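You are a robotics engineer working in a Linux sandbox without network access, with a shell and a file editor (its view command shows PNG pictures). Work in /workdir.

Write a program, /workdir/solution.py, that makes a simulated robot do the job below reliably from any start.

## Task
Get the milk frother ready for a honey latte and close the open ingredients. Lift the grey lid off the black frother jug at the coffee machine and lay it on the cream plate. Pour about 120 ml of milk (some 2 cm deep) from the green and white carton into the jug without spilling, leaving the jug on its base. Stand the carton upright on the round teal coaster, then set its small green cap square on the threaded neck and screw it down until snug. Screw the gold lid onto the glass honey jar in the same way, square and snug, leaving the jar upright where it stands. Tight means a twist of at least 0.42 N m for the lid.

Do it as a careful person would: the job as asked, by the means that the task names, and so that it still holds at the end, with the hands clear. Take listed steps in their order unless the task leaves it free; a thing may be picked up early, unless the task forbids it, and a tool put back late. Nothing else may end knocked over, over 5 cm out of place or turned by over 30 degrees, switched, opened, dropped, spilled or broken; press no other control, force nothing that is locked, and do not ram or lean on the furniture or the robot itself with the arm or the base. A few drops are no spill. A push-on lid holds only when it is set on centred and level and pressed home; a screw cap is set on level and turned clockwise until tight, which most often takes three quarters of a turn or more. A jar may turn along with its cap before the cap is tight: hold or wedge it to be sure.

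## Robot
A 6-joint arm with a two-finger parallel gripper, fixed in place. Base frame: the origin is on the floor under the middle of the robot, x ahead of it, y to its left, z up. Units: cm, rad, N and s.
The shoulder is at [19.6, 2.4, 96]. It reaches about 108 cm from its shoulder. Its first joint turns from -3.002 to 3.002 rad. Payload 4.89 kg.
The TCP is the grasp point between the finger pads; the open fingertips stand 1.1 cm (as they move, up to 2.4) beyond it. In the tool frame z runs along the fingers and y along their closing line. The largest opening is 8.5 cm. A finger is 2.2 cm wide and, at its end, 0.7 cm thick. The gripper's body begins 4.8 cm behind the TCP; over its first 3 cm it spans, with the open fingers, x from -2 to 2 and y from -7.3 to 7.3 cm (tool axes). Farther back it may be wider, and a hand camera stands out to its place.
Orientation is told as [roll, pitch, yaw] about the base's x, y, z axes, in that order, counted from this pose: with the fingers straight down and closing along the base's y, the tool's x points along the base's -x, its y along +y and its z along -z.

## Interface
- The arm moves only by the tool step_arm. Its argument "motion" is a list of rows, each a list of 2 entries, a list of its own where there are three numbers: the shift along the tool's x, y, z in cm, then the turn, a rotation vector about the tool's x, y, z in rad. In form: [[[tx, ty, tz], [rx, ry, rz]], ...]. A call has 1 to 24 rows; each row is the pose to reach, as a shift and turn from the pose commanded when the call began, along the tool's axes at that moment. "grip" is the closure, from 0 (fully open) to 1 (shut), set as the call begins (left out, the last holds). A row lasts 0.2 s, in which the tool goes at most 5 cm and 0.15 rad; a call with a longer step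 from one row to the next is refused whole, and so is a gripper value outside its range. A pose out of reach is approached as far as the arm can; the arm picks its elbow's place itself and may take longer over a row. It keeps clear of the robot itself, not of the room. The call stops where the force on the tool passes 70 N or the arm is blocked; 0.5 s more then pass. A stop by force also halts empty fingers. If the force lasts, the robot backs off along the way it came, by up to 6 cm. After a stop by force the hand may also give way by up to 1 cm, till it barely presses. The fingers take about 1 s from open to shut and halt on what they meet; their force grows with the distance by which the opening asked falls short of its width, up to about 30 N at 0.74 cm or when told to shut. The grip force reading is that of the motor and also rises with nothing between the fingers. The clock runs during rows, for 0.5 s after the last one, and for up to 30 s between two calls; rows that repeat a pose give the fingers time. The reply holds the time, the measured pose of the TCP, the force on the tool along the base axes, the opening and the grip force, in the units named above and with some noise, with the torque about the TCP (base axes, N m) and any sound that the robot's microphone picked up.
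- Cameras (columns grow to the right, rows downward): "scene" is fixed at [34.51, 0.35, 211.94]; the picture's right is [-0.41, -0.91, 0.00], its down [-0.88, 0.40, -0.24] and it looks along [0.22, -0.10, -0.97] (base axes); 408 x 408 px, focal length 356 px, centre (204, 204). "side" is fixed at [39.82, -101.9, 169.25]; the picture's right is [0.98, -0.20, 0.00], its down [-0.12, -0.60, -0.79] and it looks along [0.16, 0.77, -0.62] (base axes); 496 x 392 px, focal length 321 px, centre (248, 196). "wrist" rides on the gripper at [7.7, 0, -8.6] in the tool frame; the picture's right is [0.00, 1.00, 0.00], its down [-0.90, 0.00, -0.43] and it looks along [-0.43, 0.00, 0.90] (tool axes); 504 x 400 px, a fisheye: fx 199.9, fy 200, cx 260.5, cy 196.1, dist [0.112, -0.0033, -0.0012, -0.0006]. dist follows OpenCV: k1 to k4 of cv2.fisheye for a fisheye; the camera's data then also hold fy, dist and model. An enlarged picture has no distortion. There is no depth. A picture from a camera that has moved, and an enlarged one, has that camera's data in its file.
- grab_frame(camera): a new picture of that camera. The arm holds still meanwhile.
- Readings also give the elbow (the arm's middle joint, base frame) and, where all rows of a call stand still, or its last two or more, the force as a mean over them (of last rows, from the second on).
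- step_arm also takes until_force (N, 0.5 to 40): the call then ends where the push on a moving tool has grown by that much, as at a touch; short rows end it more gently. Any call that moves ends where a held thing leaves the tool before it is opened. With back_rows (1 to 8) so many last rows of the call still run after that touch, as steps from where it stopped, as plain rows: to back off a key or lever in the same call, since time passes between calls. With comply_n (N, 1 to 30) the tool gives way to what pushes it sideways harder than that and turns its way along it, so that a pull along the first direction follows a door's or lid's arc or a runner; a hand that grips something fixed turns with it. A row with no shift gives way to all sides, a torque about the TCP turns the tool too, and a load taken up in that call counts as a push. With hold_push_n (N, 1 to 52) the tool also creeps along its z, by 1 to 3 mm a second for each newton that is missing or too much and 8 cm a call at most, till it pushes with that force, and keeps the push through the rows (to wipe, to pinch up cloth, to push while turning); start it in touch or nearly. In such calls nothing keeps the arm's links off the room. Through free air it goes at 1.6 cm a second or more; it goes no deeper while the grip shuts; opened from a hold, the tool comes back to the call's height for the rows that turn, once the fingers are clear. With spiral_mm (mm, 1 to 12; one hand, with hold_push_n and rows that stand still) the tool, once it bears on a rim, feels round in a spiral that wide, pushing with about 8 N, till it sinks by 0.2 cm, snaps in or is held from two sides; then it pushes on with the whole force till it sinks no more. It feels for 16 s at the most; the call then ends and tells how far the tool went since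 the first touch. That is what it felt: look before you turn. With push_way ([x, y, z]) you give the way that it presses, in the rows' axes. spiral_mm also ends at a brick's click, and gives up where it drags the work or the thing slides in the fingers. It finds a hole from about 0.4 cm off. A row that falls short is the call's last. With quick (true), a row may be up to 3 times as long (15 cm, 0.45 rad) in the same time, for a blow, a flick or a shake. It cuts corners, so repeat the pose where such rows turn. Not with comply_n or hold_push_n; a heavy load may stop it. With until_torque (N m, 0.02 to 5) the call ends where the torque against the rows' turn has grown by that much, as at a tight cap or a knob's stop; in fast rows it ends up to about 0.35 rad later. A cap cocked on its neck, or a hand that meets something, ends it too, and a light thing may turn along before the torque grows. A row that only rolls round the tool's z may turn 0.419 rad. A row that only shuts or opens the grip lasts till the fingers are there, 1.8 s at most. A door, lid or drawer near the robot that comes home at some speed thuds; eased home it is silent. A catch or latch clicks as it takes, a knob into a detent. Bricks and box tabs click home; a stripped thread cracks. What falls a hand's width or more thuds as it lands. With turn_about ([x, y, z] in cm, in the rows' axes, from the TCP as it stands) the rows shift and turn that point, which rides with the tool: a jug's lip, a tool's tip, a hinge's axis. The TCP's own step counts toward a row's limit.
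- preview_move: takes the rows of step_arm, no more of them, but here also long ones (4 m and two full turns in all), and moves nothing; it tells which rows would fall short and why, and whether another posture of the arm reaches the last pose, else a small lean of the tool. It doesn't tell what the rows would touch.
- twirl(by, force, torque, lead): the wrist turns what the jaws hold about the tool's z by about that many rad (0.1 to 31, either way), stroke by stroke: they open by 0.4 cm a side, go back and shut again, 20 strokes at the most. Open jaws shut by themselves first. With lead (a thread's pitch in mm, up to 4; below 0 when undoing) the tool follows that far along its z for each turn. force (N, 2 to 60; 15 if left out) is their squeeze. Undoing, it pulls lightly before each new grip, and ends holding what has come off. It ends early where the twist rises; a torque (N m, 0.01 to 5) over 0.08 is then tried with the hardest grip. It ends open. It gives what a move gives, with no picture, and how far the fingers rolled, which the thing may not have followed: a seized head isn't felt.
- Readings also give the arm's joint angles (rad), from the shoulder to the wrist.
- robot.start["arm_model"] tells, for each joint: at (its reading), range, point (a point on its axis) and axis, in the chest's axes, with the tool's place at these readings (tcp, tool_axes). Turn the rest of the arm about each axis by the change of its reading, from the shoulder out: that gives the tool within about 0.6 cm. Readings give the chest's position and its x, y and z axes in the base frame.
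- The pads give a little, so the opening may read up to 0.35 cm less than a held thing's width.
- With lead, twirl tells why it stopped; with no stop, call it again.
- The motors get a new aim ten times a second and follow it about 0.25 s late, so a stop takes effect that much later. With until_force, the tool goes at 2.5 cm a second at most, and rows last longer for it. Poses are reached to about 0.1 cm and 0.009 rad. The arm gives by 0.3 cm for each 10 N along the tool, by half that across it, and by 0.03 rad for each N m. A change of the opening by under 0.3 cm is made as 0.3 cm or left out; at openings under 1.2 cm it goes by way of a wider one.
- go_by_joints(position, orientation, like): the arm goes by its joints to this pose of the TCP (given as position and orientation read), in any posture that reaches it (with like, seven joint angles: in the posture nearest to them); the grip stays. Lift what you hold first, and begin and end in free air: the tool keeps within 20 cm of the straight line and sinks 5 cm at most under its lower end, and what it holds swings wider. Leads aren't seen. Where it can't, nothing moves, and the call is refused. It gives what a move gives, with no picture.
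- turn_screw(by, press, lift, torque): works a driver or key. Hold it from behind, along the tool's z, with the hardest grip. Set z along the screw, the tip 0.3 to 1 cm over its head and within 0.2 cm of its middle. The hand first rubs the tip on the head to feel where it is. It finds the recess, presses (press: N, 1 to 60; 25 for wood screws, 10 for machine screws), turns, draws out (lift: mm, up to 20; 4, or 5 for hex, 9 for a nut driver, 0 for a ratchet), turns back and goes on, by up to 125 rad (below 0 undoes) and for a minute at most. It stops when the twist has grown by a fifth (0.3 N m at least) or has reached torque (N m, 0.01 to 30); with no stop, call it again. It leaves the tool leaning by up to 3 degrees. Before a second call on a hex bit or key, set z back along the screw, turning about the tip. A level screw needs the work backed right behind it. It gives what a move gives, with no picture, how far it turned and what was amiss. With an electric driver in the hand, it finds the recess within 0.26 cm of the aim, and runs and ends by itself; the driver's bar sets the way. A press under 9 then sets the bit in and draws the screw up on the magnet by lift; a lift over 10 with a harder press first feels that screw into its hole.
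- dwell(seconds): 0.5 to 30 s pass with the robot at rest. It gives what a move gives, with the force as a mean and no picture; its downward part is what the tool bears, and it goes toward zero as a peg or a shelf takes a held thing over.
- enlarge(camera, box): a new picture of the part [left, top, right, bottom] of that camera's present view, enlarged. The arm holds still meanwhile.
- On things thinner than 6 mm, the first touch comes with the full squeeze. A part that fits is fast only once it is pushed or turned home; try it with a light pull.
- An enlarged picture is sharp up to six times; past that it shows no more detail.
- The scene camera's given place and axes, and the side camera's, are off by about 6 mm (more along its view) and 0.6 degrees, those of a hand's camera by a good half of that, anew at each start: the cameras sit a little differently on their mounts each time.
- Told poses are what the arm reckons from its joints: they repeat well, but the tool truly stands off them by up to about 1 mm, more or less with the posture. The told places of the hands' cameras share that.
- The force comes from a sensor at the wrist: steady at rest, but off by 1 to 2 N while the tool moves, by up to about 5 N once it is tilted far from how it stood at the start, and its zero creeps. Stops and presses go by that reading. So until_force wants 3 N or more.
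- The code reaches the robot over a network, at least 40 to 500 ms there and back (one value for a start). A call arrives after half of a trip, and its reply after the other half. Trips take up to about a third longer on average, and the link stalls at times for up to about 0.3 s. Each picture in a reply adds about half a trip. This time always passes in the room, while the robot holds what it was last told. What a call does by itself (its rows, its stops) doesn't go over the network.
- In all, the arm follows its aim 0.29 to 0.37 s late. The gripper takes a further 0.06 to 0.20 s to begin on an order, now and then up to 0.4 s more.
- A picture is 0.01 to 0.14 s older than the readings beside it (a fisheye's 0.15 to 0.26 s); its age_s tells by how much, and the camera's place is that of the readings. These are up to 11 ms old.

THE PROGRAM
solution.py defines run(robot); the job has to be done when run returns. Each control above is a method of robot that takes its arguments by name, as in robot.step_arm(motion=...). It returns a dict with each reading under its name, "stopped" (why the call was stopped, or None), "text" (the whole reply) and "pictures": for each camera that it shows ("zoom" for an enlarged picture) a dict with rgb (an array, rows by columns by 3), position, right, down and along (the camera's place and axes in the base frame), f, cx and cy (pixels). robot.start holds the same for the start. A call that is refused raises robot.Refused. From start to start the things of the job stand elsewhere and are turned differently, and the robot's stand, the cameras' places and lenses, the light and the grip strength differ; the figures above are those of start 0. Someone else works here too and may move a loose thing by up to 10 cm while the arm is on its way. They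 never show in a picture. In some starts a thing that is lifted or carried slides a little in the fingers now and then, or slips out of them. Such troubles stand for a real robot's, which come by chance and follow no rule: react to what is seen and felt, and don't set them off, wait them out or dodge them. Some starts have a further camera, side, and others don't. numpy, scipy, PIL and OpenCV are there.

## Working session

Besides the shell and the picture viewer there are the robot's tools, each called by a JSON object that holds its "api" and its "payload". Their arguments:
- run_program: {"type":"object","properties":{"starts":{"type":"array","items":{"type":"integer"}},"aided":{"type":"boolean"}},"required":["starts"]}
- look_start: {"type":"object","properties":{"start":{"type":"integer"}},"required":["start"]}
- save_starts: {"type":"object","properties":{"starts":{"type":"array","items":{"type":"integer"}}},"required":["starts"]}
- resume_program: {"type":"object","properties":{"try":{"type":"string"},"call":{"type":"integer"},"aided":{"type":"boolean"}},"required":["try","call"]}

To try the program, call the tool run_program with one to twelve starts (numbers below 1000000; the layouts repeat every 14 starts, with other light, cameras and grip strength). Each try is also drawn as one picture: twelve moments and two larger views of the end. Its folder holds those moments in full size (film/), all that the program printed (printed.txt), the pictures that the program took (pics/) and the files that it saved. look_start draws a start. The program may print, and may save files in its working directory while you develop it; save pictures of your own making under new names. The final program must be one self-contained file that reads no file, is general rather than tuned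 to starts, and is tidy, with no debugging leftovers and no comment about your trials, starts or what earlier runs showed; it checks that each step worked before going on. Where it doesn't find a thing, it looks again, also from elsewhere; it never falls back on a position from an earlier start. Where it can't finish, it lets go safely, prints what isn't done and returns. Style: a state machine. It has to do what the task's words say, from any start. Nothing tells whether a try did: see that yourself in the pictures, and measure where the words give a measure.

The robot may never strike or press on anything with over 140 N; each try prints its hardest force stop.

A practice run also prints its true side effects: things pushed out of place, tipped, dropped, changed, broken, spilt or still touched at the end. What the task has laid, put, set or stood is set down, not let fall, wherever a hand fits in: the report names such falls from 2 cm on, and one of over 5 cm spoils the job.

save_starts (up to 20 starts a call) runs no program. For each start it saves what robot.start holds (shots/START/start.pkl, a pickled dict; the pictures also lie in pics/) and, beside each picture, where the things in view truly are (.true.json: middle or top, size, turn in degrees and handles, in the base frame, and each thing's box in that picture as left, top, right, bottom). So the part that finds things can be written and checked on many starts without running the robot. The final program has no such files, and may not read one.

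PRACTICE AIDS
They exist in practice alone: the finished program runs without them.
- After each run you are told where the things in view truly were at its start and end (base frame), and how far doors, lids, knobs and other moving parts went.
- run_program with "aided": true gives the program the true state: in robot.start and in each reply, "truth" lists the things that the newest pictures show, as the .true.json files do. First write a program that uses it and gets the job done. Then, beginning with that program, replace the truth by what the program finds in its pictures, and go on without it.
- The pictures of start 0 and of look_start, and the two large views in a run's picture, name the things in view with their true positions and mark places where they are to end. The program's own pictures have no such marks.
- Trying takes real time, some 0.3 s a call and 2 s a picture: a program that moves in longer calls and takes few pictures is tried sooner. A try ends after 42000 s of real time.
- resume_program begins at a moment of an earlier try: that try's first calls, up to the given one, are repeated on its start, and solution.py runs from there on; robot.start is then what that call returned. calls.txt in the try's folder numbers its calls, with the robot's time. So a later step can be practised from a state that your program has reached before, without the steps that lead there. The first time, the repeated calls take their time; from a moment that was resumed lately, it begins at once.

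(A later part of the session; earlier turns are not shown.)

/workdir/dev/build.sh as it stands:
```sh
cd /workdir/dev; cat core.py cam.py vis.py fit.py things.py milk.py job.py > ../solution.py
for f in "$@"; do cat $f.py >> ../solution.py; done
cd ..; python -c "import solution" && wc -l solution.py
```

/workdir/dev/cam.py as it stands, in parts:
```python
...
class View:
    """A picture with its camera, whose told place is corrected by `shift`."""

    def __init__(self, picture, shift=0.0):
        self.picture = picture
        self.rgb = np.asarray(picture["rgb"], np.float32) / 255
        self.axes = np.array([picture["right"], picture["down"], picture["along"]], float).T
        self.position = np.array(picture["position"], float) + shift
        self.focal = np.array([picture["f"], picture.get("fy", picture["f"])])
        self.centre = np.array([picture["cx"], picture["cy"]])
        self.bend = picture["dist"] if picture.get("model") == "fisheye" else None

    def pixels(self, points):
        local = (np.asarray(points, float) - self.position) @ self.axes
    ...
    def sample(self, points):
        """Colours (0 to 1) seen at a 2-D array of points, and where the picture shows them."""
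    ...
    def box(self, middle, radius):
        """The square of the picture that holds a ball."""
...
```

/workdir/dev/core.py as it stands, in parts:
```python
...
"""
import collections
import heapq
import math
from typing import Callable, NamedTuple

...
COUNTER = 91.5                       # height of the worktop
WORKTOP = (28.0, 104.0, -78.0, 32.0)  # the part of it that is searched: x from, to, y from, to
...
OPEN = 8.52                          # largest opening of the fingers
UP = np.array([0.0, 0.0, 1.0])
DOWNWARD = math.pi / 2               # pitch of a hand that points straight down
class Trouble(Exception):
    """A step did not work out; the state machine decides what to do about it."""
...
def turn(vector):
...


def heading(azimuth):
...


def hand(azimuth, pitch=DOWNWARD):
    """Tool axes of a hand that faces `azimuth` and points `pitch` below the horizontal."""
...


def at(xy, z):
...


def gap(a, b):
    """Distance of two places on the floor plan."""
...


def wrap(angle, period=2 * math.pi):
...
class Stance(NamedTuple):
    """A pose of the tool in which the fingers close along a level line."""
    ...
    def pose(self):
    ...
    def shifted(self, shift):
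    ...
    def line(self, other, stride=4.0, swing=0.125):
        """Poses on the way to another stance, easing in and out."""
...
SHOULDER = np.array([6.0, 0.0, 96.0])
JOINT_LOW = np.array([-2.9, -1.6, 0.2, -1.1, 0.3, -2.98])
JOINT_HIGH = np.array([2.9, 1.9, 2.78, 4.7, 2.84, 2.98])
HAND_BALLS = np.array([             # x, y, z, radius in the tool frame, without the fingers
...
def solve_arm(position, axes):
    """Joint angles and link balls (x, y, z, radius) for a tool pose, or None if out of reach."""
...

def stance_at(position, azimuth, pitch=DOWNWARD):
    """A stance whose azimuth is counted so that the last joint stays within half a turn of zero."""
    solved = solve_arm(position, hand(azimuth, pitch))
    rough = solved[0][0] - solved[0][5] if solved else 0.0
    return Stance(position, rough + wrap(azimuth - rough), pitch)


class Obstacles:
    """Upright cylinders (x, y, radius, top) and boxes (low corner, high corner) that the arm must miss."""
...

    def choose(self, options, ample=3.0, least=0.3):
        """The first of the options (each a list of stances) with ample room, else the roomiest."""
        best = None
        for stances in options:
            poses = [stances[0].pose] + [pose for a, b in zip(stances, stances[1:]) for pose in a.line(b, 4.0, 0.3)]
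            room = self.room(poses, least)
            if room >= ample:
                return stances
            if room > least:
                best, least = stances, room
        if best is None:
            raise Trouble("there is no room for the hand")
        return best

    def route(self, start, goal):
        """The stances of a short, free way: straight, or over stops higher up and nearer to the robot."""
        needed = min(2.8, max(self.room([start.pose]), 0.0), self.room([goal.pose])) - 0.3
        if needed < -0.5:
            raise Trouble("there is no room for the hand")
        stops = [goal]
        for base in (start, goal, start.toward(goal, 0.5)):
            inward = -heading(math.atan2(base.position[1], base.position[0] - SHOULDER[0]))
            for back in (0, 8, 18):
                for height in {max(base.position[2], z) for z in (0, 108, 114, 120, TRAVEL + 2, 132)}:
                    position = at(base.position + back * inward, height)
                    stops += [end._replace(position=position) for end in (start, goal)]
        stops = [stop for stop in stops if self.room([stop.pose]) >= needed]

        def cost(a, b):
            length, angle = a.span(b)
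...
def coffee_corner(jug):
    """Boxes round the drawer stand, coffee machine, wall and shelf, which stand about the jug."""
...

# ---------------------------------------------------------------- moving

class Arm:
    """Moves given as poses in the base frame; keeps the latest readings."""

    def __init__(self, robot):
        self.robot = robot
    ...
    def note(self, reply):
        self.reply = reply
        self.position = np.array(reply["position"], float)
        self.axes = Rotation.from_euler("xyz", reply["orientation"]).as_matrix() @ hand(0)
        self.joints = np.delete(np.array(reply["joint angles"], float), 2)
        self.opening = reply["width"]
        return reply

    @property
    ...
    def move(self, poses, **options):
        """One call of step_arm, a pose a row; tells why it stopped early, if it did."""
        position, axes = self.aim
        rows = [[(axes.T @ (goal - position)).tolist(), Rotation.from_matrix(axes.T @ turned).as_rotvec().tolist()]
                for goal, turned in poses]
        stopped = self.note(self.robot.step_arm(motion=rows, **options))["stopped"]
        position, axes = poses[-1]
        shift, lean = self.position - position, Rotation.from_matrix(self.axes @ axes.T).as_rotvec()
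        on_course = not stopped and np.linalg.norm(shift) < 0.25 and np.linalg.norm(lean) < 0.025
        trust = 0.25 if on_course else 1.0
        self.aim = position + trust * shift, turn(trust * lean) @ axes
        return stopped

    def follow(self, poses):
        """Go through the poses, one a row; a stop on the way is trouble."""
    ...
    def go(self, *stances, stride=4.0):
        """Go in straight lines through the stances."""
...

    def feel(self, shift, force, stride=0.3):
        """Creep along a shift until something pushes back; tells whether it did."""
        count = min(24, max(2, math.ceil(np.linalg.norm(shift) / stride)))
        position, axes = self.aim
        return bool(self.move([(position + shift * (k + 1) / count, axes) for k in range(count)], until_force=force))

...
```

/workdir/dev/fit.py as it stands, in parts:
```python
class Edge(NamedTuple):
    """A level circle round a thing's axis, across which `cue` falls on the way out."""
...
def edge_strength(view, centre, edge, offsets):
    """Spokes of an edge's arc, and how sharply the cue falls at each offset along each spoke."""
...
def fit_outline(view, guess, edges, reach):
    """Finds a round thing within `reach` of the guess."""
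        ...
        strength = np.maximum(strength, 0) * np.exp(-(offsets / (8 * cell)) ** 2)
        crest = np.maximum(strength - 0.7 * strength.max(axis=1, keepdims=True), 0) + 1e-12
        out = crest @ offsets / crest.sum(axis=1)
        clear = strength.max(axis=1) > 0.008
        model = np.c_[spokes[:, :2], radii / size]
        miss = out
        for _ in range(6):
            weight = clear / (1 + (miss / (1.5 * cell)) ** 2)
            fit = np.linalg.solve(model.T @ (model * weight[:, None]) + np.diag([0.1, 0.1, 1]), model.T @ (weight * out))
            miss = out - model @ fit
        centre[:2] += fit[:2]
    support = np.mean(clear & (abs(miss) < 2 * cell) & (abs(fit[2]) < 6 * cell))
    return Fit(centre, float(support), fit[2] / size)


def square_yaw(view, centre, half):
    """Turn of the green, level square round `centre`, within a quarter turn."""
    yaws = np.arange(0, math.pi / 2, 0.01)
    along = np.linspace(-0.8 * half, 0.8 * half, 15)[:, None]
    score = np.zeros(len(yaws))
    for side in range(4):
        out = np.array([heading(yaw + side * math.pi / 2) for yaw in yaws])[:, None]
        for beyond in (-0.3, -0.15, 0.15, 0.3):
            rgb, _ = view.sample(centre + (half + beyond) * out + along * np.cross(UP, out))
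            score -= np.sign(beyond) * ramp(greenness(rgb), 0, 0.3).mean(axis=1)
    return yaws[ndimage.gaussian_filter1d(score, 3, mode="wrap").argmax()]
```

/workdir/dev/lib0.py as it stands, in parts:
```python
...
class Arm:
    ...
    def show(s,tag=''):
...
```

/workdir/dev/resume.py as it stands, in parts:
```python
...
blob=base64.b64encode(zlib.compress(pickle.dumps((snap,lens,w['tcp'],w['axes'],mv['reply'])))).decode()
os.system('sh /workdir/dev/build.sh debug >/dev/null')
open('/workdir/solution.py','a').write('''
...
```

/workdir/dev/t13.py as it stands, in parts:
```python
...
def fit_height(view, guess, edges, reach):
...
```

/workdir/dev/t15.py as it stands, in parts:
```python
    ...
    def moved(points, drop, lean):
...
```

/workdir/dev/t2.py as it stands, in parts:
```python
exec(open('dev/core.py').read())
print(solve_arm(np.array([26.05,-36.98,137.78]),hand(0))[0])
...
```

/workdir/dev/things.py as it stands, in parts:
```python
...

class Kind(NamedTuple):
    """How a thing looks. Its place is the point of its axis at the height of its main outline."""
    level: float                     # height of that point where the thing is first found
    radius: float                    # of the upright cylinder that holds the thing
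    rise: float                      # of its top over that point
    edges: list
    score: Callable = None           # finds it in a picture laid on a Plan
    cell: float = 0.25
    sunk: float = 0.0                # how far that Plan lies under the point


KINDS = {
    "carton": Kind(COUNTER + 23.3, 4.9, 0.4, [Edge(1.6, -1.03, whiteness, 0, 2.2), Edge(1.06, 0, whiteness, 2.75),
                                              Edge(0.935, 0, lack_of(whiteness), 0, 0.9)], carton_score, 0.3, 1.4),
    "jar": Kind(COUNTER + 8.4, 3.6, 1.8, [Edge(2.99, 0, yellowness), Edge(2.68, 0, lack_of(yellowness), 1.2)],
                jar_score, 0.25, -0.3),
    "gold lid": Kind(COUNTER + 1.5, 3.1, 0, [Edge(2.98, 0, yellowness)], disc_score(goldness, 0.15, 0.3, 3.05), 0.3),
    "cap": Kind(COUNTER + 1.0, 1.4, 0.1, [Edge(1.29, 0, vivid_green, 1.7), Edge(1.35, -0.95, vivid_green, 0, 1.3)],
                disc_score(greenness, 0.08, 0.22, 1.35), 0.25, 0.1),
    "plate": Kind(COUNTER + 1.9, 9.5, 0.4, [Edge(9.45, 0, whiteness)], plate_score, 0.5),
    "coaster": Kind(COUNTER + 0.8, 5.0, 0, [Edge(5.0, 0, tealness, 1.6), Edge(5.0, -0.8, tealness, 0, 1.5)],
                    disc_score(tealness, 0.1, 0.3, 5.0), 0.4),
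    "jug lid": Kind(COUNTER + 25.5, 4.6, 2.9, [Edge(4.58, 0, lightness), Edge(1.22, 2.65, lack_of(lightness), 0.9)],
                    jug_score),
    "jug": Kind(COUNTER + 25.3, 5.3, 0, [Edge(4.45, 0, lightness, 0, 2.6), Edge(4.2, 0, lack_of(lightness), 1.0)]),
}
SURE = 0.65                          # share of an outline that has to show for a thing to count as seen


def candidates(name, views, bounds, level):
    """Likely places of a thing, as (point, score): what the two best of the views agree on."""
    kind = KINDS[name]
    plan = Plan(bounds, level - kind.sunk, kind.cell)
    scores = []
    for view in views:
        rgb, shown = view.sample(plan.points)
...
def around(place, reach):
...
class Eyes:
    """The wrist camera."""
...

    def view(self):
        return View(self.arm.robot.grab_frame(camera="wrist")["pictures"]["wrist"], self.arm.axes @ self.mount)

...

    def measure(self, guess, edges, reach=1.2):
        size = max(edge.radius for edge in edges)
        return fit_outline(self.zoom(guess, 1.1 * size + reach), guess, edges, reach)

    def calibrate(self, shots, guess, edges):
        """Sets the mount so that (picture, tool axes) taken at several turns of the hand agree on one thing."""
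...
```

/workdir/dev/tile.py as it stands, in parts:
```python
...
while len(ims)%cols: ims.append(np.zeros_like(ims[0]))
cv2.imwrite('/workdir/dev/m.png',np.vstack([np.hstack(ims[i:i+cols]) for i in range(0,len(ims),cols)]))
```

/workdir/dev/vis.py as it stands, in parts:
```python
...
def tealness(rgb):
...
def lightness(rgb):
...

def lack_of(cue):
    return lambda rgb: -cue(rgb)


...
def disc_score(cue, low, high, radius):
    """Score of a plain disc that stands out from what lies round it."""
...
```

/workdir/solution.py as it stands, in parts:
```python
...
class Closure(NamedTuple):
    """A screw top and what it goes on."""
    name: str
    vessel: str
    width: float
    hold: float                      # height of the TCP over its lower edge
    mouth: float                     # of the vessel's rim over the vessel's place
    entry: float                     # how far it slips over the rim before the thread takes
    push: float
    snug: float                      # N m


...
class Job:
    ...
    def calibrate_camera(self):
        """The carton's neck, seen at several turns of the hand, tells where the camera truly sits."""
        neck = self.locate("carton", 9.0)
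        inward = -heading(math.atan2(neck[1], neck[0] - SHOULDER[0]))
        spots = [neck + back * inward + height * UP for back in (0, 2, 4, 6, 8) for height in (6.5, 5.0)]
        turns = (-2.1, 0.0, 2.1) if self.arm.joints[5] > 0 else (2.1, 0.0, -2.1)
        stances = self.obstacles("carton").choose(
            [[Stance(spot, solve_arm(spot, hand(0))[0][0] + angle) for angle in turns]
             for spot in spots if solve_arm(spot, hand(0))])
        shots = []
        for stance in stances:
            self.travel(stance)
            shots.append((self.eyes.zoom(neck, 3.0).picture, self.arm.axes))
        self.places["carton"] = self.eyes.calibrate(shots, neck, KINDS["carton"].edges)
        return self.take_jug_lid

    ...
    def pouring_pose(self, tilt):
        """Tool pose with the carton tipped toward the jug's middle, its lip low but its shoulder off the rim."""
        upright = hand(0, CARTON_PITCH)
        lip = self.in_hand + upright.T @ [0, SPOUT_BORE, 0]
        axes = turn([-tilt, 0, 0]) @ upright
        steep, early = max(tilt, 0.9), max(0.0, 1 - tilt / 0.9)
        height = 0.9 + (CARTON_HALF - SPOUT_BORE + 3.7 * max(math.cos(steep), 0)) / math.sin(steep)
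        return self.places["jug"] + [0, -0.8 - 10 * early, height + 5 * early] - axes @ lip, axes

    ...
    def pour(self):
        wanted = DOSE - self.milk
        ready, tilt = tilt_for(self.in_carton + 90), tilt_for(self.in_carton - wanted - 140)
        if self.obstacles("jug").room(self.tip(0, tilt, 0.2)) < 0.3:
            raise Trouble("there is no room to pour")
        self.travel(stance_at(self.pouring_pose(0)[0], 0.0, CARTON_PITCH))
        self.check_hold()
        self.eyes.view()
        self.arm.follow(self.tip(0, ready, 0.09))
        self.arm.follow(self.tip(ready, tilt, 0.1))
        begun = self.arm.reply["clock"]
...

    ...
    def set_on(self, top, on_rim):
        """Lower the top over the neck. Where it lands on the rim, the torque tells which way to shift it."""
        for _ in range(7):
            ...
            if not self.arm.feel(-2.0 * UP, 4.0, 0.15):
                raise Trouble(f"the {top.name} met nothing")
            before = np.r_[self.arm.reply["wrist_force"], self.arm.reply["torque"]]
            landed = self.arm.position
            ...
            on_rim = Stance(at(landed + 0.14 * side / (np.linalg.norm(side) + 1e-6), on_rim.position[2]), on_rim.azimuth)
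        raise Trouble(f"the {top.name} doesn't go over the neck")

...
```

```bash
cd /workdir && cp -r dev dev_old_$(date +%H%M) && python - <<'EOF'
import re
def sub(f,a,b,n=1):
    s=open('dev/'+f).read(); assert s.count(a)>=1,(f,a); open('dev/'+f,'w').write(s.replace(a,b) if n==0 else s.replace(a,b,n))
# ---- core
sub('core.py','import collections\nimport heapq','import collections\nimport contextlib\nimport copy\nimport heapq')
sub('core.py','JOINT_LOW = np.array([-2.9, -1.6','MAST = [-8.5, -16.5, 2.5, 250.0]     # the robot\'s own mast: x, y, radius, top\nJOINT_LOW = np.array([-1.8, -1.6')
sub('core.py','2.78, 4.7, 2.84, 2.98','2.78, 4.7, 2.47, 2.98')
sub('core.py','''    def choose(self, options''','''    def widened(self, poses):
        """The same obstacles, with each post up to 10 cm wider where that takes no room from these poses."""
        wide = copy.deepcopy(self)
        room = min(self.room(poses), 2.8)
        for post in wide.posts:
            for extra in (4.0, 3.0, 3.0):
                post[2] += extra
                if wide.room(poses) < room - 0.01:
                    post[2] -= extra
        return wide

    def choose(self, options''')
sub('core.py','''        self.opening = reply["width"]
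        return reply
''','''        self.opening, self.squeeze, self.clock = reply["width"], reply["grip_force"], reply["clock"]
''')
sub('core.py','''        stopped = self.note(self.robot.step_arm(motion=rows, **options))["stopped"]
''','''        self.note(self.robot.step_arm(motion=rows, **options))
        stopped = self.reply["stopped"]
''')
sub('core.py','''        self.aim = position + trust * shift, turn(trust * lean) @ axes
''','''        self.aim = position + trust * shift, turn(trust * lean) @ axes
        if "hold_push_n" in options and not stopped:
            self.aim = self.position + GIVE * options["hold_push_n"] * self.axes[:, 2], self.aim[1]
''')
sub('core.py','''# ---------------------------------------------------------------- moving

''','''# ---------------------------------------------------------------- moving

GIVE = 0.045                         # how far the tool stays behind its aim for each newton that it pushes


''')
s=open('dev/core.py').read()
s=s[:s.index('    def feel(self')]+'''    def shift(self, shift, stride=1.5):
        """A short, straight move that may end early."""
        poses = self.stance.line(self.stance.shifted(shift), stride)
        self.move(poses + poses[-1:])

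    def feel(self, shift, force, stride=0.25):
        """Creep along a shift until something pushes back; tells whether it did."""
        count = min(24, max(2, math.ceil(np.linalg.norm(shift) / stride)))
        position, axes = self.aim
        return bool(self.move([(position + shift * (k + 1) / count, axes) for k in range(count)], until_force=force))

    def twist(self, count, step, **options):
        """Rows that each roll the tool clockwise by `step`."""
        position, axes = self.aim
        return self.move([(position, axes @ turn([0, 0, step * (k + 1)])) for k in range(count)], **options)

    def rest(self, count=2, **options):
        self.twist(count, 0.0, **options)

    def relax(self):
        """End a push, staying in place."""
        self.move([(self.position, self.axes)] * 2)

    def grip(self, opening):
        self.rest(grip=min(1.0, max(0.0, 1 - opening / OPEN)))

    def weight(self):
        """Downward force on the tool at rest."""
        self.rest()
        return -self.reply["mean force"][2]

    def weigh(self):
        """The same as a mean over several places, since the sensor's error changes with each move."""
        weights = [self.weight()]
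        for shift in (1.0, -1.0, 1.0, -1.0):
            self.shift(shift * UP)
            weights.append(self.weight())
        return np.mean(weights)


'''
open('dev/core.py','w').write(s)
# ---- cam
sub('cam.py','''    """A picture with its camera, whose told place is corrected by `shift`."""

    def __init__(self, picture, shift=0.0):
        self.picture = picture
''','''    """A picture with its camera, whose told place is corrected by `shift`; `part` is the box of an enlarged one."""

    def __init__(self, picture, shift=0.0, part=None):
        self.picture, self.shift, self.part = picture, shift, part
''')
# ---- vis
sub('vis.py','''def lack_of(cue):''','''def mint(rgb):
    return tealness(rgb) + lightness(rgb)


def lack_of(cue):''')
# ---- fit
sub('fit.py','''            fit = np.linalg.solve(model.T @ (model * weight[:, None]) + np.diag([0.1, 0.1, 1]), model.T @ (weight * out))
''','''            weighted = model.T * weight
            fit = np.linalg.solve(weighted @ model + np.diag([0.1, 0.1, 1]), weighted @ out)
''')
sub('fit.py','''def square_yaw(''','''def fit_height(view, guess, edges):
    """How far over the guess a round thing stands."""
    heights = np.arange(-1.5, 1.5, 0.02)
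    offsets = np.arange(-8, 9) * max(edge.radius for edge in edges) / 100
    scores = []
    for height in heights:
        strength = np.vstack([edge_strength(view, guess + height * UP, edge, offsets)[1] for edge in edges])
        strength = strength[:, 6:11].mean(axis=1)
        scores.append(np.mean(strength / (abs(strength) + 0.02)))
    return heights[ndimage.gaussian_filter1d(scores, 2).argmax()]


def square_yaw(''')
open('dev/fit.py','a').write('''def face_contrast(view, foot, azimuth, half):
    """How clearly both upright edges of a box show where they should, on the face that looks against `azimuth`."""
    beyond = np.arange(-1.2, 1.21, 0.08)
    middle = foot - half * heading(azimuth) + np.arange(1.0, 20.0, 0.25)[:, None, None] * UP
    contrasts = []
    for side in (-math.pi / 2, math.pi / 2):
        rgb, _ = view.sample(middle + (half + beyond[:, None]) * heading(azimuth + side))
        change = np.linalg.norm(ndimage.gaussian_filter1d(np.log(rgb + 0.05), 1.0, axis=1, order=1), axis=2)
        profile = np.percentile(change, 25, axis=0)
        contrasts.append(profile[abs(beyond) < 0.4].max() / (np.median(profile) + 0.01))
    return min(contrasts)


def markings(view, points):
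    """The fine pattern that a picture shows on a grid of points, scaled to length one."""
    rgb, shown = view.sample(points)
    light = lightness(rgb)
    pattern = (cv2.GaussianBlur(light, (0, 0), 1.0) - cv2.GaussianBlur(light, (0, 0), 4.0)) * shown
    return pattern / (np.linalg.norm(pattern) + 1e-6)


''')
# ---- things
s=open('dev/things.py').read()
a=s.index('class Kind'); b=s.index('SURE =')
s=s[:a]+'''class Kind(NamedTuple):
    """How a thing looks. Its place is the point of its axis at the height of its main outline."""
    depth: float                     # of its underside below that point
    rise: float                      # of its top over that point
    radius: float                    # of the upright cylinder that holds the thing
    edges: list
    score: Callable = None           # finds it in a picture laid on a Plan
    cell: float = 0.25
    sunk: float = 0.0                # how far that Plan lies under the point
    floor: float = COUNTER           # height of what it stands on at first

    def balls(self, place):
        """Centres and radius of balls that fill the thing."""
        size = self.radius / 2
        lowest = size - self.depth
        heights = np.linspace(lowest, max(lowest, self.rise - size), math.ceil((self.depth + self.rise) / self.radius))
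        return np.array([place + 1.1 * size * heading(k * math.pi / 3) + height * UP
                         for height in heights for k in range(6)]), size


KINDS = {
    "carton": Kind(23.3, 0.4, 4.9, [Edge(1.6, -1.03, whiteness, 0, 2.2), Edge(1.06, 0, whiteness, 2.75),
                                    Edge(0.935, 0, lack_of(whiteness), 0, 0.9)], carton_score, 0.3, 1.4),
    "jar": Kind(8.4, 1.8, 3.6, [Edge(2.99, 0, yellowness), Edge(2.68, 0, lack_of(yellowness), 1.2)],
                jar_score, 0.25, -0.3),
    "gold lid": Kind(1.5, 0.0, 3.1, [Edge(2.98, 0, yellowness)], disc_score(goldness, 0.15, 0.3, 3.05), 0.3),
    "cap": Kind(1.0, 0.1, 1.4, [Edge(1.29, 0, vivid_green, 1.7), Edge(1.35, -0.95, vivid_green, 0, 1.3)],
                disc_score(greenness, 0.08, 0.22, 1.35), 0.25, 0.1),
    "plate": Kind(1.9, 0.4, 9.5, [Edge(9.45, 0, whiteness)], plate_score, 0.5),
    "coaster": Kind(0.8, 0.0, 5.0, [Edge(4.97, 0, mint)], disc_score(tealness, 0.1, 0.3, 5.0), 0.4),
    "jug lid": Kind(0.8, 2.9, 4.6, [Edge(4.58, 0, lightness, either=True), Edge(1.22, 2.65, lack_of(lightness), 0.9)],
                    jug_score, floor=COUNTER + 24.7),
    "jug": Kind(25.3, 0.0, 5.3, [Edge(4.45, 0, lightness, 0, 2.6), Edge(4.2, 0, lack_of(lightness), 1.0)]),
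}
'''+s[b:]
a=s.index('    def view(self)'); b=s.index('    def measure(')
s=s[:a]+'''    def view(self, part=None):
        """A new picture, or an enlarged one of a part of it."""
        if part:
            picture = self.arm.robot.enlarge(camera="wrist", box=part)["pictures"]["zoom"]
        else:
            picture = self.arm.robot.grab_frame(camera="wrist")["pictures"]["wrist"]
        return View(picture, self.arm.axes @ self.mount, part)

    def zoom(self, middle, radius):
        position, axes = self.lens_pose
        in_hand = self.arm.axes.T @ (middle - self.arm.position) - self.mount
        return self.view(self.lens.box(position + axes @ in_hand, radius))

    def repeat(self, view):
        """The same picture anew, as if the hand had not moved: what it holds fast shows in the same place."""
        return View(dict(view.picture, rgb=self.view(view.part).picture["rgb"]), view.shift, view.part)

'''+s[b:]
open('dev/things.py','w').write(s)
EOF
cat > dev/milk.py <<'EOF'
# ---------------------------------------------------------------- milk

DOSE, LEAST, MOST = 120.0, 100.0, 145.0    # ml
MILK_WEIGHT = 0.0101                 # N for each ml
JUG_BORE, JUG_DEPTH = 4.17, 11.95
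CARTON_HALF, CARTON_BODY, CARTON_HEIGHT, SPOUT_BORE = 3.45, 21.8, 23.3, 0.94
CARTON_TARE = 0.3                    # N
FLOW = 0.012                         # ml/s, times the excess (ml that stand over the lip) to the power of 1.5
SPARE = 95.0                         # excess that is left at the end, so that the stream never thins to a dribble
HEAD, TAIL = 0.7, 1.3                # s of full flow that tipping forward and tipping back are worth


def retained(tilt):
    """Milk (ml) that stays under the lip of the carton at this tilt."""
    heights = np.linspace(0, CARTON_BODY, 100)
    dry = SPOUT_BORE - (CARTON_HEIGHT - heights) / math.tan(tilt)
    inside = CARTON_HALF - 0.05
    return np.clip(inside - dry, 0, 2 * inside).mean() * CARTON_BODY * 2 * inside


def tilt_for(volume):
    tilts = np.radians(np.arange(45.0, 100.0, 0.25))
    return float(np.interp(-volume, [-retained(tilt) for tilt in tilts], tilts))


def excess_after(excess, seconds):
    return (excess ** -0.5 + FLOW * seconds / 2) ** -2


def time_to_pour(excess, volume):
    return 2 * (max(excess - volume, 30.0) ** -0.5 - excess ** -0.5) / FLOW


def likely_excess(expected, times, weights):
    """The excess at the beginning that best explains how the weight has fallen since."""
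    trials = expected + np.arange(-60.0, 61.0)
    miss = np.array(weights) / MILK_WEIGHT - excess_after(trials[:, None], np.array(times))
    return trials[(len(times) * miss.var(axis=1) / 3.0 ** 2 + ((trials - expected) / 20.0) ** 2).argmin()]


def milk_in_jug(view, rim):
    """Milk (ml) in the jug, from where its surface meets the far wall."""
    depths = np.arange(6.0, JUG_DEPTH + 1.0, 0.03)
    away = math.atan2(*(rim - view.position)[1::-1])
    spokes = np.array([heading(away + angle) for angle in np.linspace(-0.5, 0.5, 41)])
    rgb, _ = view.sample(rim + JUG_BORE * spokes[:, None] - depths[:, None] * UP)
    change = abs(ndimage.gaussian_filter1d(lightness(rgb), 2.5, axis=1, order=1))
    depth = depths[(change / (change + 0.01)).mean(axis=0).argmax()]
    return math.pi * JUG_BORE ** 2 * max(JUG_DEPTH - depth, 0.0)


EOF
cat > dev/skills.py <<'EOF'
# ---------------------------------------------------------------- finding, holding and setting down

LOOKOUTS = ([((50, -42, 134), 0.0), ((56, -22, 134), 0.0), ((56, 0, 134), 0.0), ((66, 4, 130), 1.4)],
            [((60, 0, 128), -1.2), ((66, -20, 126), 0.6), ((44, -16, 130), -1.4), ((52, -46, 126), -0.9)])
LOOSE = ("carton", "jar", "plate", "coaster", "gold lid", "cap")
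AZIMUTHS = np.arange(0, 2 * math.pi, math.pi / 16)


def outward(place):
    """The azimuth from the robot to a place."""
    return math.atan2(place[1], place[0] - SHOULDER[0])


class Hold(NamedTuple):
    """A thing in the fingers: how it was taken, and how it has slid since."""
    name: str
    opening: float
    grasp: Stance
    origin: np.ndarray               # the thing's place when it was taken
    view: View                       # how it looked then
    drop: float = 0.0
    lean: float = 0.0                # about the fingers' closing line

    @property
    def pitch(self):
        """The pitch of the hand at which the thing is upright."""
        return self.grasp.pitch - self.lean

    def slid(self, points):
        """Where points of the thing have gone, with the hand as it stood at the grasp."""
        position, axes = self.grasp.pose
        return position - self.drop * UP + (points - position) @ turn(self.lean * axes[:, 1]).T

    def in_hand(self, points):
        position, axes = self.grasp.pose
        return (self.slid(points) - position) @ axes

    def stance_for(self, place, azimuth):
        """The stance that brings the thing to a place."""
        return stance_at(place - hand(azimuth, self.pitch) @ self.in_hand(self.origin), azimuth, self.pitch)


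class Worker:
    """The arm and its camera, with what is known of the things on the worktop."""

    def __init__(self, robot):
        self.arm = Arm(robot)
        self.eyes = Eyes(self.arm)
        self.places = {}
        self.hold = None

    @property
    def held(self):
        return self.hold and self.hold.name

    @property
    def pitch(self):
        return self.hold.pitch if self.hold else DOWNWARD

    # ------------------------------------------------------------ getting about

    def obstacles(self, *ignored):
        posts = [[place[0], place[1], KINDS[name].radius, place[2] + KINDS[name].rise]
                 for name, place in self.places.items() if name not in ignored and name != self.held]
        boxes = coffee_corner(self.places["jug"]) if "jug" in self.places else []
        load = ()
        if self.hold:
            centres, size = KINDS[self.held].balls(self.hold.origin)
            load = [np.r_[centre, size] for centre in self.hold.in_hand(centres)]
        return Obstacles(posts + [MAST], boxes, self.arm.opening, load)

    def travel(self, goal):
        """Go by a free way, with a wide berth round the things where there is room for it."""
        start, obstacles = self.arm.stance, self.obstacles()
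        try:
            way = obstacles.widened([start.pose, goal.pose]).route(start, goal)
        except Trouble:
            way = obstacles.route(start, goal)
        self.arm.go(*way)

    def facings(self, azimuth=None):
        """All azimuths, the nearest to this one (or to the present one) first."""
        azimuth = self.arm.stance.azimuth if azimuth is None else azimuth
        return sorted(azimuth + wrap(AZIMUTHS), key=lambda other: abs(other - azimuth))

    def hover(self, target, height, lead=0.0, facing=None):
        """Go to a place with a good view: about `height` over the target and `lead` beyond it.

        The carton in the hand hides what is straight ahead, so it is held off to one side.
        """
        facings = self.facings(facing)
        sides, lowest = ((16, -16), height) if self.held == "carton" else ((0,), 5)
        trials = sorted((abs(short) + abs(lower) + 4 * abs(azimuth - facings[0]), azimuth, short, lower, side)
                        for azimuth in facings for short in (-4, 0, 4, 8, 12, 16, 20) for lower in (-8, -4, 0, 4, 8)
                        for side in sides if height - lower >= lowest)
        options = ([stance_at(target + turn(azimuth * UP) @ [lead - short, side, height - lower], azimuth, self.pitch)]
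                   for _, azimuth, short, lower, side in trials)
        self.travel(self.obstacles().choose(options)[0])

    def descend(self, stance):
        """The last stretch to a grasp, on which nothing may be touched."""
        if self.arm.feel(stance.position - self.arm.aim[0], 6.0, 0.45):
            raise Trouble("something is in the way of the fingers")

    def back_off(self):
        """Lift what is held; with an empty hand, draw the fingers back."""
        way = UP if self.hold else -self.arm.axes[:, 2]
        for length in (8.0, 5.0, 3.0):
            if solve_arm(self.arm.position + (length + 1) * way, self.arm.axes):
                self.arm.shift(length * way)
                return

    # ------------------------------------------------------------ finding things

    def search(self, name, views):
        """The best place for a thing in these views, at the height where it was and on the worktop, or None."""
        kind = KINDS[name]
        levels = {self.places[name][2], COUNTER + kind.depth} if name in self.places else {kind.floor + kind.depth}
        best, least = None, 1.1
        for level in levels:
            for point, score in candidates(name, views[3:] if name == "jug lid" else views, WORKTOP, level):
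                fit = max((fit_outline(view, point, kind.edges, 1.5) for view in views), key=lambda fit: fit.support)
                if score + fit.support > least:
                    best, least = fit.centre, score + fit.support
        return best

    def survey(self, names):
        """Look over the whole worktop for these things, from further places if one doesn't show."""
        views = []
        for lookouts in LOOKOUTS:
            for position, azimuth in lookouts:
                lookout = stance_at(np.array(position, float), azimuth, self.pitch)
                if self.obstacles().room([lookout.pose]) > 1.0:
                    self.travel(lookout)
                views.append(self.eyes.view())
            found = {name: self.search(name, views) for name in names}
            self.places.update({name: place for name, place in found.items() if place is not None})
            names = [name for name in names if found[name] is None]
            if not names:
                return
        raise Trouble("not found: " + ", ".join(names))

    def review(self, view):
        """Follow the loose things that this view shows to have been moved."""
        for name in self.places.keys() & set(LOOSE) - {self.held}:
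            place, kind = self.places[name], KINDS[name]
            if fit_outline(view, place, kind.edges, 1.0).support < SURE:
                for point, score in candidates(name, [view], around(place, 13 + kind.radius), place[2]):
                    fit = fit_outline(view, point, kind.edges, 1.5)
                    if score > 0.7 and fit.support > 0.8 and gap(fit.centre, place) < 13:
                        self.places[name] = fit.centre
                        break

    def spot(self, name):
        """Measure a thing from here, searching round where it was; tells whether it was seen."""
        kind = KINDS[name]
        view = self.eyes.view()
        self.review(view)
        guesses = [self.places[name]]
        if kind.score:
            guesses += [point for point, _ in candidates(name, [view], around(guesses[0], 15), guesses[0][2])]
        for guess in guesses:
            fit = self.eyes.measure(guess, kind.edges, 1.5)
            if fit.support > SURE:
                self.places[name] = fit.centre
                return True
        return False

    def locate(self, name, height, lead=0.0, facing=None):
        """Measure a thing from close by; where it doesn't show, look from other sides and then everywhere."""
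        misses = 0
        for _ in range(7):
            place = self.places[name]
            self.hover(place, height + 6 * (misses % 3), lead, facing)
            if self.spot(name):
                if gap(place, self.places[name]) < 2.5:
                    return self.places[name]
                continue
            misses += 1
            facing = self.arm.stance.azimuth + 2.0
            if misses == 3 and KINDS[name].score:
                self.survey([name])
        raise Trouble(f"the {name} can't be seen")

    def confirm(self, name):
        """A last look before touching a thing: it has to be where it was."""
        fit = self.eyes.measure(self.places[name], KINDS[name].edges)
        if fit.support < SURE:
            raise Trouble(f"the {name} is no longer where it was")
        self.places[name] = fit.centre
        return fit.centre

    # ------------------------------------------------------------ holding things

    def take_hold(self, name, width):
        """The fingers have been shut on a thing, which they have drawn to their middle: check that and note it."""
        if abs(self.arm.opening - width) > 0.3 or self.arm.squeeze < 10:
            self.arm.grip(width + 2.5)
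            raise Trouble(f"the fingers missed the {name}")
        across = self.arm.axes[:, 1]
        origin = self.places[name] - across * (across @ (self.places[name] - self.arm.position))
        view = self.eyes.view() if name == "carton" else self.eyes.zoom(origin, KINDS[name].radius + 1.0)
        self.hold = Hold(name, self.arm.opening, self.arm.stance, origin, view)

    def held_place(self):
        return self.arm.position + self.arm.axes @ self.hold.in_hand(self.hold.origin)

    def holding(self):
        return abs(self.arm.opening - self.hold.opening) < 0.6 and self.arm.squeeze > 4

    def check_hold(self):
        if not self.holding():
            raise Trouble(f"the {self.held} has left the fingers")

    def release(self, margin=3.0):
        self.places[self.held] = self.held_place()
        opening, self.hold = self.hold.opening + margin, None
        self.arm.grip(opening)

    def carry_over(self, place, facing, *under):
        """Bring the held thing over a place; gives the azimuth with which it is to be set down there."""
        rests = (self.hold.stance_for(place, azimuth) for azimuth in self.facings(facing))
        above = self.obstacles(*under).choose(
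            [rest.shifted(7 * UP), rest, rest.shifted(-8 * rest.pose[1][:, 2])] for rest in rests)[0]
        self.travel(above)
        self.check_hold()
        return above.azimuth

    def set_down(self, place, azimuth):
        """Lower the held thing until it stands at a place, let go and draw back."""
        name = self.held
        self.arm.go(self.hold.stance_for(place + 3.5 * UP, azimuth), stride=2.0)
        for _ in range(3):
            touched = self.arm.feel((place[2] - 2.0 - self.held_place()[2]) * UP, 4.5)
            self.check_hold()
            if self.held_place()[2] < place[2] + 0.8:
                break
        if not touched or self.held_place()[2] > place[2] + 2.0:
            raise Trouble(f"the {name} found no footing where it should")
        self.release()
        self.places[name][2] = place[2]
        self.back_off()


EOF
cat > dev/job.py <<'EOF'
# ---------------------------------------------------------------- the job

ATTEMPTS = 5                         # how often a state may be entered
KNOB_PITCH, KNOB_WIDTH = math.radians(60), 2.55
PLATE_FLOOR = COUNTER + 0.5
CARTON_PITCH, CARTON_WIDTH, CARTON_GRASP = math.radians(27), 6.68, 12.0
CARTON_SQUEEZE = 19.0                # holds the full carton without crushing it
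PALM, PALM_PUSH = 4.7, 52.0          # how far the palm lies behind the TCP, and how hard it presses
TIGHT = 0.48                         # N m on the gold lid: what the task asks, and the sensor's error on top
STEPS = ("lay the jug's lid on the plate", "pour 120 ml of milk into the jug", "stand the carton on the coaster",
         "screw the cap onto the carton", "screw the gold lid tight onto the jar")
LID_LAID, MILK_POURED, CARTON_STOOD, CAP_SCREWED, JAR_CLOSED = STEPS


class Top(NamedTuple):
    """A screw top and what it goes on."""
    name: str
    vessel: str
    width: float
    grasp: float                     # height of the TCP over the top's place
    mouth: float                     # height of that place over the vessel's, with the top on the rim
    entry: float                     # how far it slips over the rim before the thread takes
    push: float                      # keeps the vessel from turning along
    snug: float                      # N m


CAP = Top("cap", "carton", 2.7, 1.6, 1.0, 0.45, 22.0, 0.12)
GOLD_LID = Top("gold lid", "jar", 6.05, 0.7, 2.9, 0.83, 18.0, 0.14)


class Job(Worker):
    """The state machine: each state is a method that does one step, checks it and returns the next state."""

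    def __init__(self, robot):
        super().__init__(robot)
        self.done = set()
        self.failed = None           # the state that last ran into trouble
        self.strength = None         # the fingers' full force
        self.in_carton = None        # ml
        self.in_jug = 0.0

    def run(self):
        state, visits = self.find_things, collections.Counter()
        while state:
            visits[state] += 1
            if visits[state] > ATTEMPTS and state != self.recover:
                state = self.give_up
            try:
                state = state()
            except (Trouble, self.arm.robot.Refused) as trouble:
                print(f"{state.__name__}: {trouble}")
                self.failed, state = state, self.give_up if state == self.recover else self.recover
        missing = [step for step in STEPS if step not in self.done]
        print("Not done: " + "; ".join(missing) if missing else f"Done, with {self.in_jug:.0f} ml in the jug.")

    # ------------------------------------------------------------ states: getting ready

    def find_things(self):
        self.survey([name for name, kind in KINDS.items() if kind.score and name not in self.places])
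        self.places["jug"] = at(self.places["jug lid"], COUNTER + KINDS["jug"].depth)
        return self.calibrate_camera

    def calibrate_camera(self):
        """The carton's neck, seen at several turns of the hand, tells where the camera truly sits."""
        neck = self.locate("carton", 9.0)
        spots = [neck - back * heading(outward(neck)) + height * UP for back in range(0, 9, 2) for height in (6.5, 5)]
        turns = (-2.1, 0.0, 2.1) if self.arm.joints[5] > 0 else (2.1, 0.0, -2.1)
        stances = self.obstacles("carton").choose(
            [Stance(spot, wrist_azimuth(spot) + angle) for angle in turns] for spot in spots)
        shots = []
        for stance in stances:
            self.travel(stance)
            shots.append((self.eyes.zoom(neck, 3.0).picture, self.arm.axes))
        self.places["carton"] = self.eyes.calibrate(shots, neck, KINDS["carton"].edges)
        return self.take_jug_lid

    # ------------------------------------------------------------ states: the jug's lid

    def take_jug_lid(self):
        self.arm.grip(KNOB_WIDTH + 3.0)
        lid = self.locate("jug lid", 9.0, -4.0, 0.8)
        if self.strength is None:
            self.places["jug"] = at(lid, self.places["jug"][2])
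        grasps = (stance_at(lid + 3.1 * UP - 0.7 * heading(azimuth), azimuth, KNOB_PITCH)
                  for azimuth in self.facings(0.5))
        above, grasp = self.obstacles("jug lid", "jug", "plate").choose(
            [grasp.shifted(5 * UP), grasp] for grasp in grasps)
        self.travel(above)
        self.descend(grasp)
        self.arm.grip(0.0)
        self.take_hold("jug lid", KNOB_WIDTH)
        self.strength = self.arm.squeeze
        self.arm.shift(5 * UP)
        self.check_hold()
        return self.lay_jug_lid

    def lay_jug_lid(self):
        level = PLATE_FLOOR + KINDS["jug lid"].depth
        plate = self.locate("plate", 22.0, 0.0, outward(self.places["plate"]))
        azimuth = self.carry_over(at(plate, level), None, "plate")
        self.set_down(at(self.confirm("plate"), level), azimuth)
        return self.check_jug_lid

    def check_jug_lid(self):
        if not self.spot("jug lid"):
            self.locate("jug lid", 12.0, -4.0)
        if gap(self.places["jug lid"], self.places["plate"]) > 2.5:
            return self.take_jug_lid
        self.done.add(LID_LAID)
        return self.take_carton

    # ------------------------------------------------------------ states: the milk

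    def take_carton(self):
        self.arm.grip(OPEN)
        neck = self.locate("carton", 9.0)
        foot = neck - CARTON_HEIGHT * UP
        yaw = square_yaw(self.eyes.zoom(neck, 7.0), foot + CARTON_BODY * UP, CARTON_HALF)
        faces = sorted(yaw + np.arange(4) * math.pi / 2, key=lambda azimuth: abs(wrap(azimuth - outward(neck))))
        grasps = [stance_at(foot + CARTON_GRASP * UP - 0.6 * heading(face), face, CARTON_PITCH) for face in faces]
        before, grasp, _ = self.obstacles("carton", "coaster").choose(
            ([grasp.shifted(-back * grasp.pose[1][:, 2]), grasp, grasp.shifted(7 * UP)]
             for back in (9.0, 7.0) for grasp in grasps), ample=2.0)
        self.travel(before)
        empty_hand = self.arm.weigh()
        if face_contrast(self.eyes.view(), foot, grasp.azimuth, CARTON_HALF) < 1.8:
            raise Trouble("the carton is no longer where it was")
        self.arm.go(grasp, stride=2.0)
        self.squeeze_carton()
        self.take_hold("carton", CARTON_WIDTH)
        self.done.discard(CARTON_STOOD)
        self.arm.shift(6 * UP)
        self.check_hold()
        self.in_carton = (self.arm.weigh() - empty_hand - CARTON_TARE) / MILK_WEIGHT
        self.check_hold()
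        return self.pour

    def pour(self):
        if not self.track_carton() or self.in_jug >= LEAST:
            return self.stand_carton
        wanted = DOSE - self.in_jug
        ready, steep = tilt_for(self.in_carton + 90), tilt_for(self.in_carton - wanted - SPARE)
        if self.obstacles("jug").room(self.tip(0, steep, 0.2)) < 0.3:
            raise Trouble("there is no room to pour")
        self.travel(stance_at(self.pouring_pose(0)[0], 0.0, self.pitch))
        if not self.track_carton():
            return self.stand_carton
        pause = 0
        try:
            self.arm.follow(self.tip(0, ready, 0.09))
            self.track_carton()
            self.in_jug = DOSE
            self.arm.follow(self.tip(ready, steep, 0.1))
            pause = self.meter(wanted)
        finally:
            tilt = math.atan2(-self.arm.aim[1][2, 1], self.arm.aim[1][1, 1])
            dry = min(tilt, ready)
            self.arm.follow([self.arm.aim] * pause + self.tip(tilt, dry, 0.13) + self.tip(dry, 0, 0.09))
        return self.stand_carton

    def stand_carton(self):
        self.track_carton()
        facing = outward(self.places["coaster"])
        neck = self.locate("coaster", CARTON_GRASP + 6 + self.hold.drop, -10.0, facing) + CARTON_HEIGHT * UP
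        azimuth = self.carry_over(neck, facing, "coaster")
        self.track_carton()
        self.set_down(neck, azimuth)
        return self.check_carton

    def check_carton(self):
        """The carton has to stand upright, with the coaster showing round its foot."""
        view = self.eyes.view()
        foot = self.places["carton"] - CARTON_HEIGHT * UP
        coaster = fit_outline(view, foot, [KINDS["coaster"].edges[0]._replace(far=1.3)], 2.0)
        if coaster.support < SURE or gap(coaster.centre, foot) > 1.5 \
                or face_contrast(view, foot, self.arm.stance.azimuth, CARTON_HALF) < 1.8:
            return self.take_carton
        self.done.add(CARTON_STOOD)
        return self.check_milk

    def check_milk(self):
        """Read the level in the jug; a reading far from what was metered needs a second one from another side."""
        amounts = [self.in_jug]
        for facing in (1.2, 0.0):
            rim = self.locate("jug", 7.0, -1.0, facing)
            amounts.append(milk_in_jug(self.eyes.zoom(rim - 4 * UP, 6.0), rim))
            if LEAST <= min(amounts) and max(amounts) <= MOST:
                amounts.append(amounts[-1])
                break
        self.in_jug = float(np.median(amounts))
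        if self.in_jug < LEAST:
            return self.take_carton
        if self.in_jug <= MOST:
            self.done.add(MILK_POURED)
        return self.take_cap

    # ------------------------------------------------------------ states: the screw tops

    def take_cap(self):
        self.take_top(CAP)
        return self.screw_cap

    def screw_cap(self):
        if not self.screw_top(CAP):
            return self.give_up
        del self.places["cap"]
        self.done.add(CAP_SCREWED)
        return self.take_gold_lid

    def take_gold_lid(self):
        self.take_top(GOLD_LID)
        return self.screw_gold_lid

    def screw_gold_lid(self):
        return self.tighten_gold_lid if self.screw_top(GOLD_LID) else self.give_up

    def tighten_gold_lid(self):
        """The palm turns the lid, pressing so hard that the jar stays put on the worktop."""
        self.arm.grip(OPEN)
        lid = self.locate("gold lid", 7.0)
        presses = (stance_at(lid - PALM * UP, azimuth) for azimuth in self.facings())
        above, press, _ = self.obstacles("jar", "gold lid").choose(
            [press.shifted(8 * UP), press, press._replace(azimuth=press.azimuth - 1.0)] for press in presses)
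        self.travel(above)
        self.descend(press.shifted(1.5 * UP))
        if not self.arm.feel(-2.5 * UP, 6.0, 0.2) or self.arm.position[2] > press.position[2] + 0.6:
            raise Trouble("the palm doesn't lie on the gold lid")
        if not self.tighten(PALM_PUSH, TIGHT, 5):
            raise Trouble("the gold lid isn't tight yet")
        self.arm.relax()
        self.back_off()
        self.done.add(JAR_CLOSED)
        return self.withdraw

    # ------------------------------------------------------------ states: trouble, and the end

    def recover(self):
        """Get clear, then go back to the step that failed, or first fetch what has fallen from the fingers."""
        self.arm.relax()
        if self.hold and not self.holding():
            name, origin = self.held, self.hold.origin
            self.release()
            near = gap(self.places[name], origin) < 4.0
            self.places[name][2] = origin[2] if near else COUNTER + KINDS[name].depth
        self.back_off()
        fetch = {self.lay_jug_lid: self.check_jug_lid, self.pour: self.take_carton, self.stand_carton: self.take_carton,
                 self.screw_cap: self.take_cap, self.screw_gold_lid: self.take_gold_lid}
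        return self.failed if self.hold else fetch.get(self.failed, self.failed)

    def give_up(self):
        """Put what is held back where it came from."""
        with contextlib.suppress(Trouble, self.arm.robot.Refused):
            if self.hold:
                origin = self.hold.origin
                under = [name for name, place in self.places.items() if gap(place, origin) < 2.0]
                self.set_down(origin, self.carry_over(origin, self.hold.grasp.azimuth, *under))
        return self.withdraw

    def withdraw(self):
        with contextlib.suppress(Trouble, self.arm.robot.Refused):
            self.travel(stance_at(np.array([45.0, -15.0, 132.0]), 0.0, self.pitch))

    # ------------------------------------------------------------ handling the carton

    def squeeze_carton(self):
        """The fingers' force follows from the opening asked, so set that by the force that it gives."""
        opening, force = CARTON_WIDTH, 0.0
        for _ in range(3):
            opening -= 0.74 * (CARTON_SQUEEZE - force) / self.strength
            self.arm.grip(opening)
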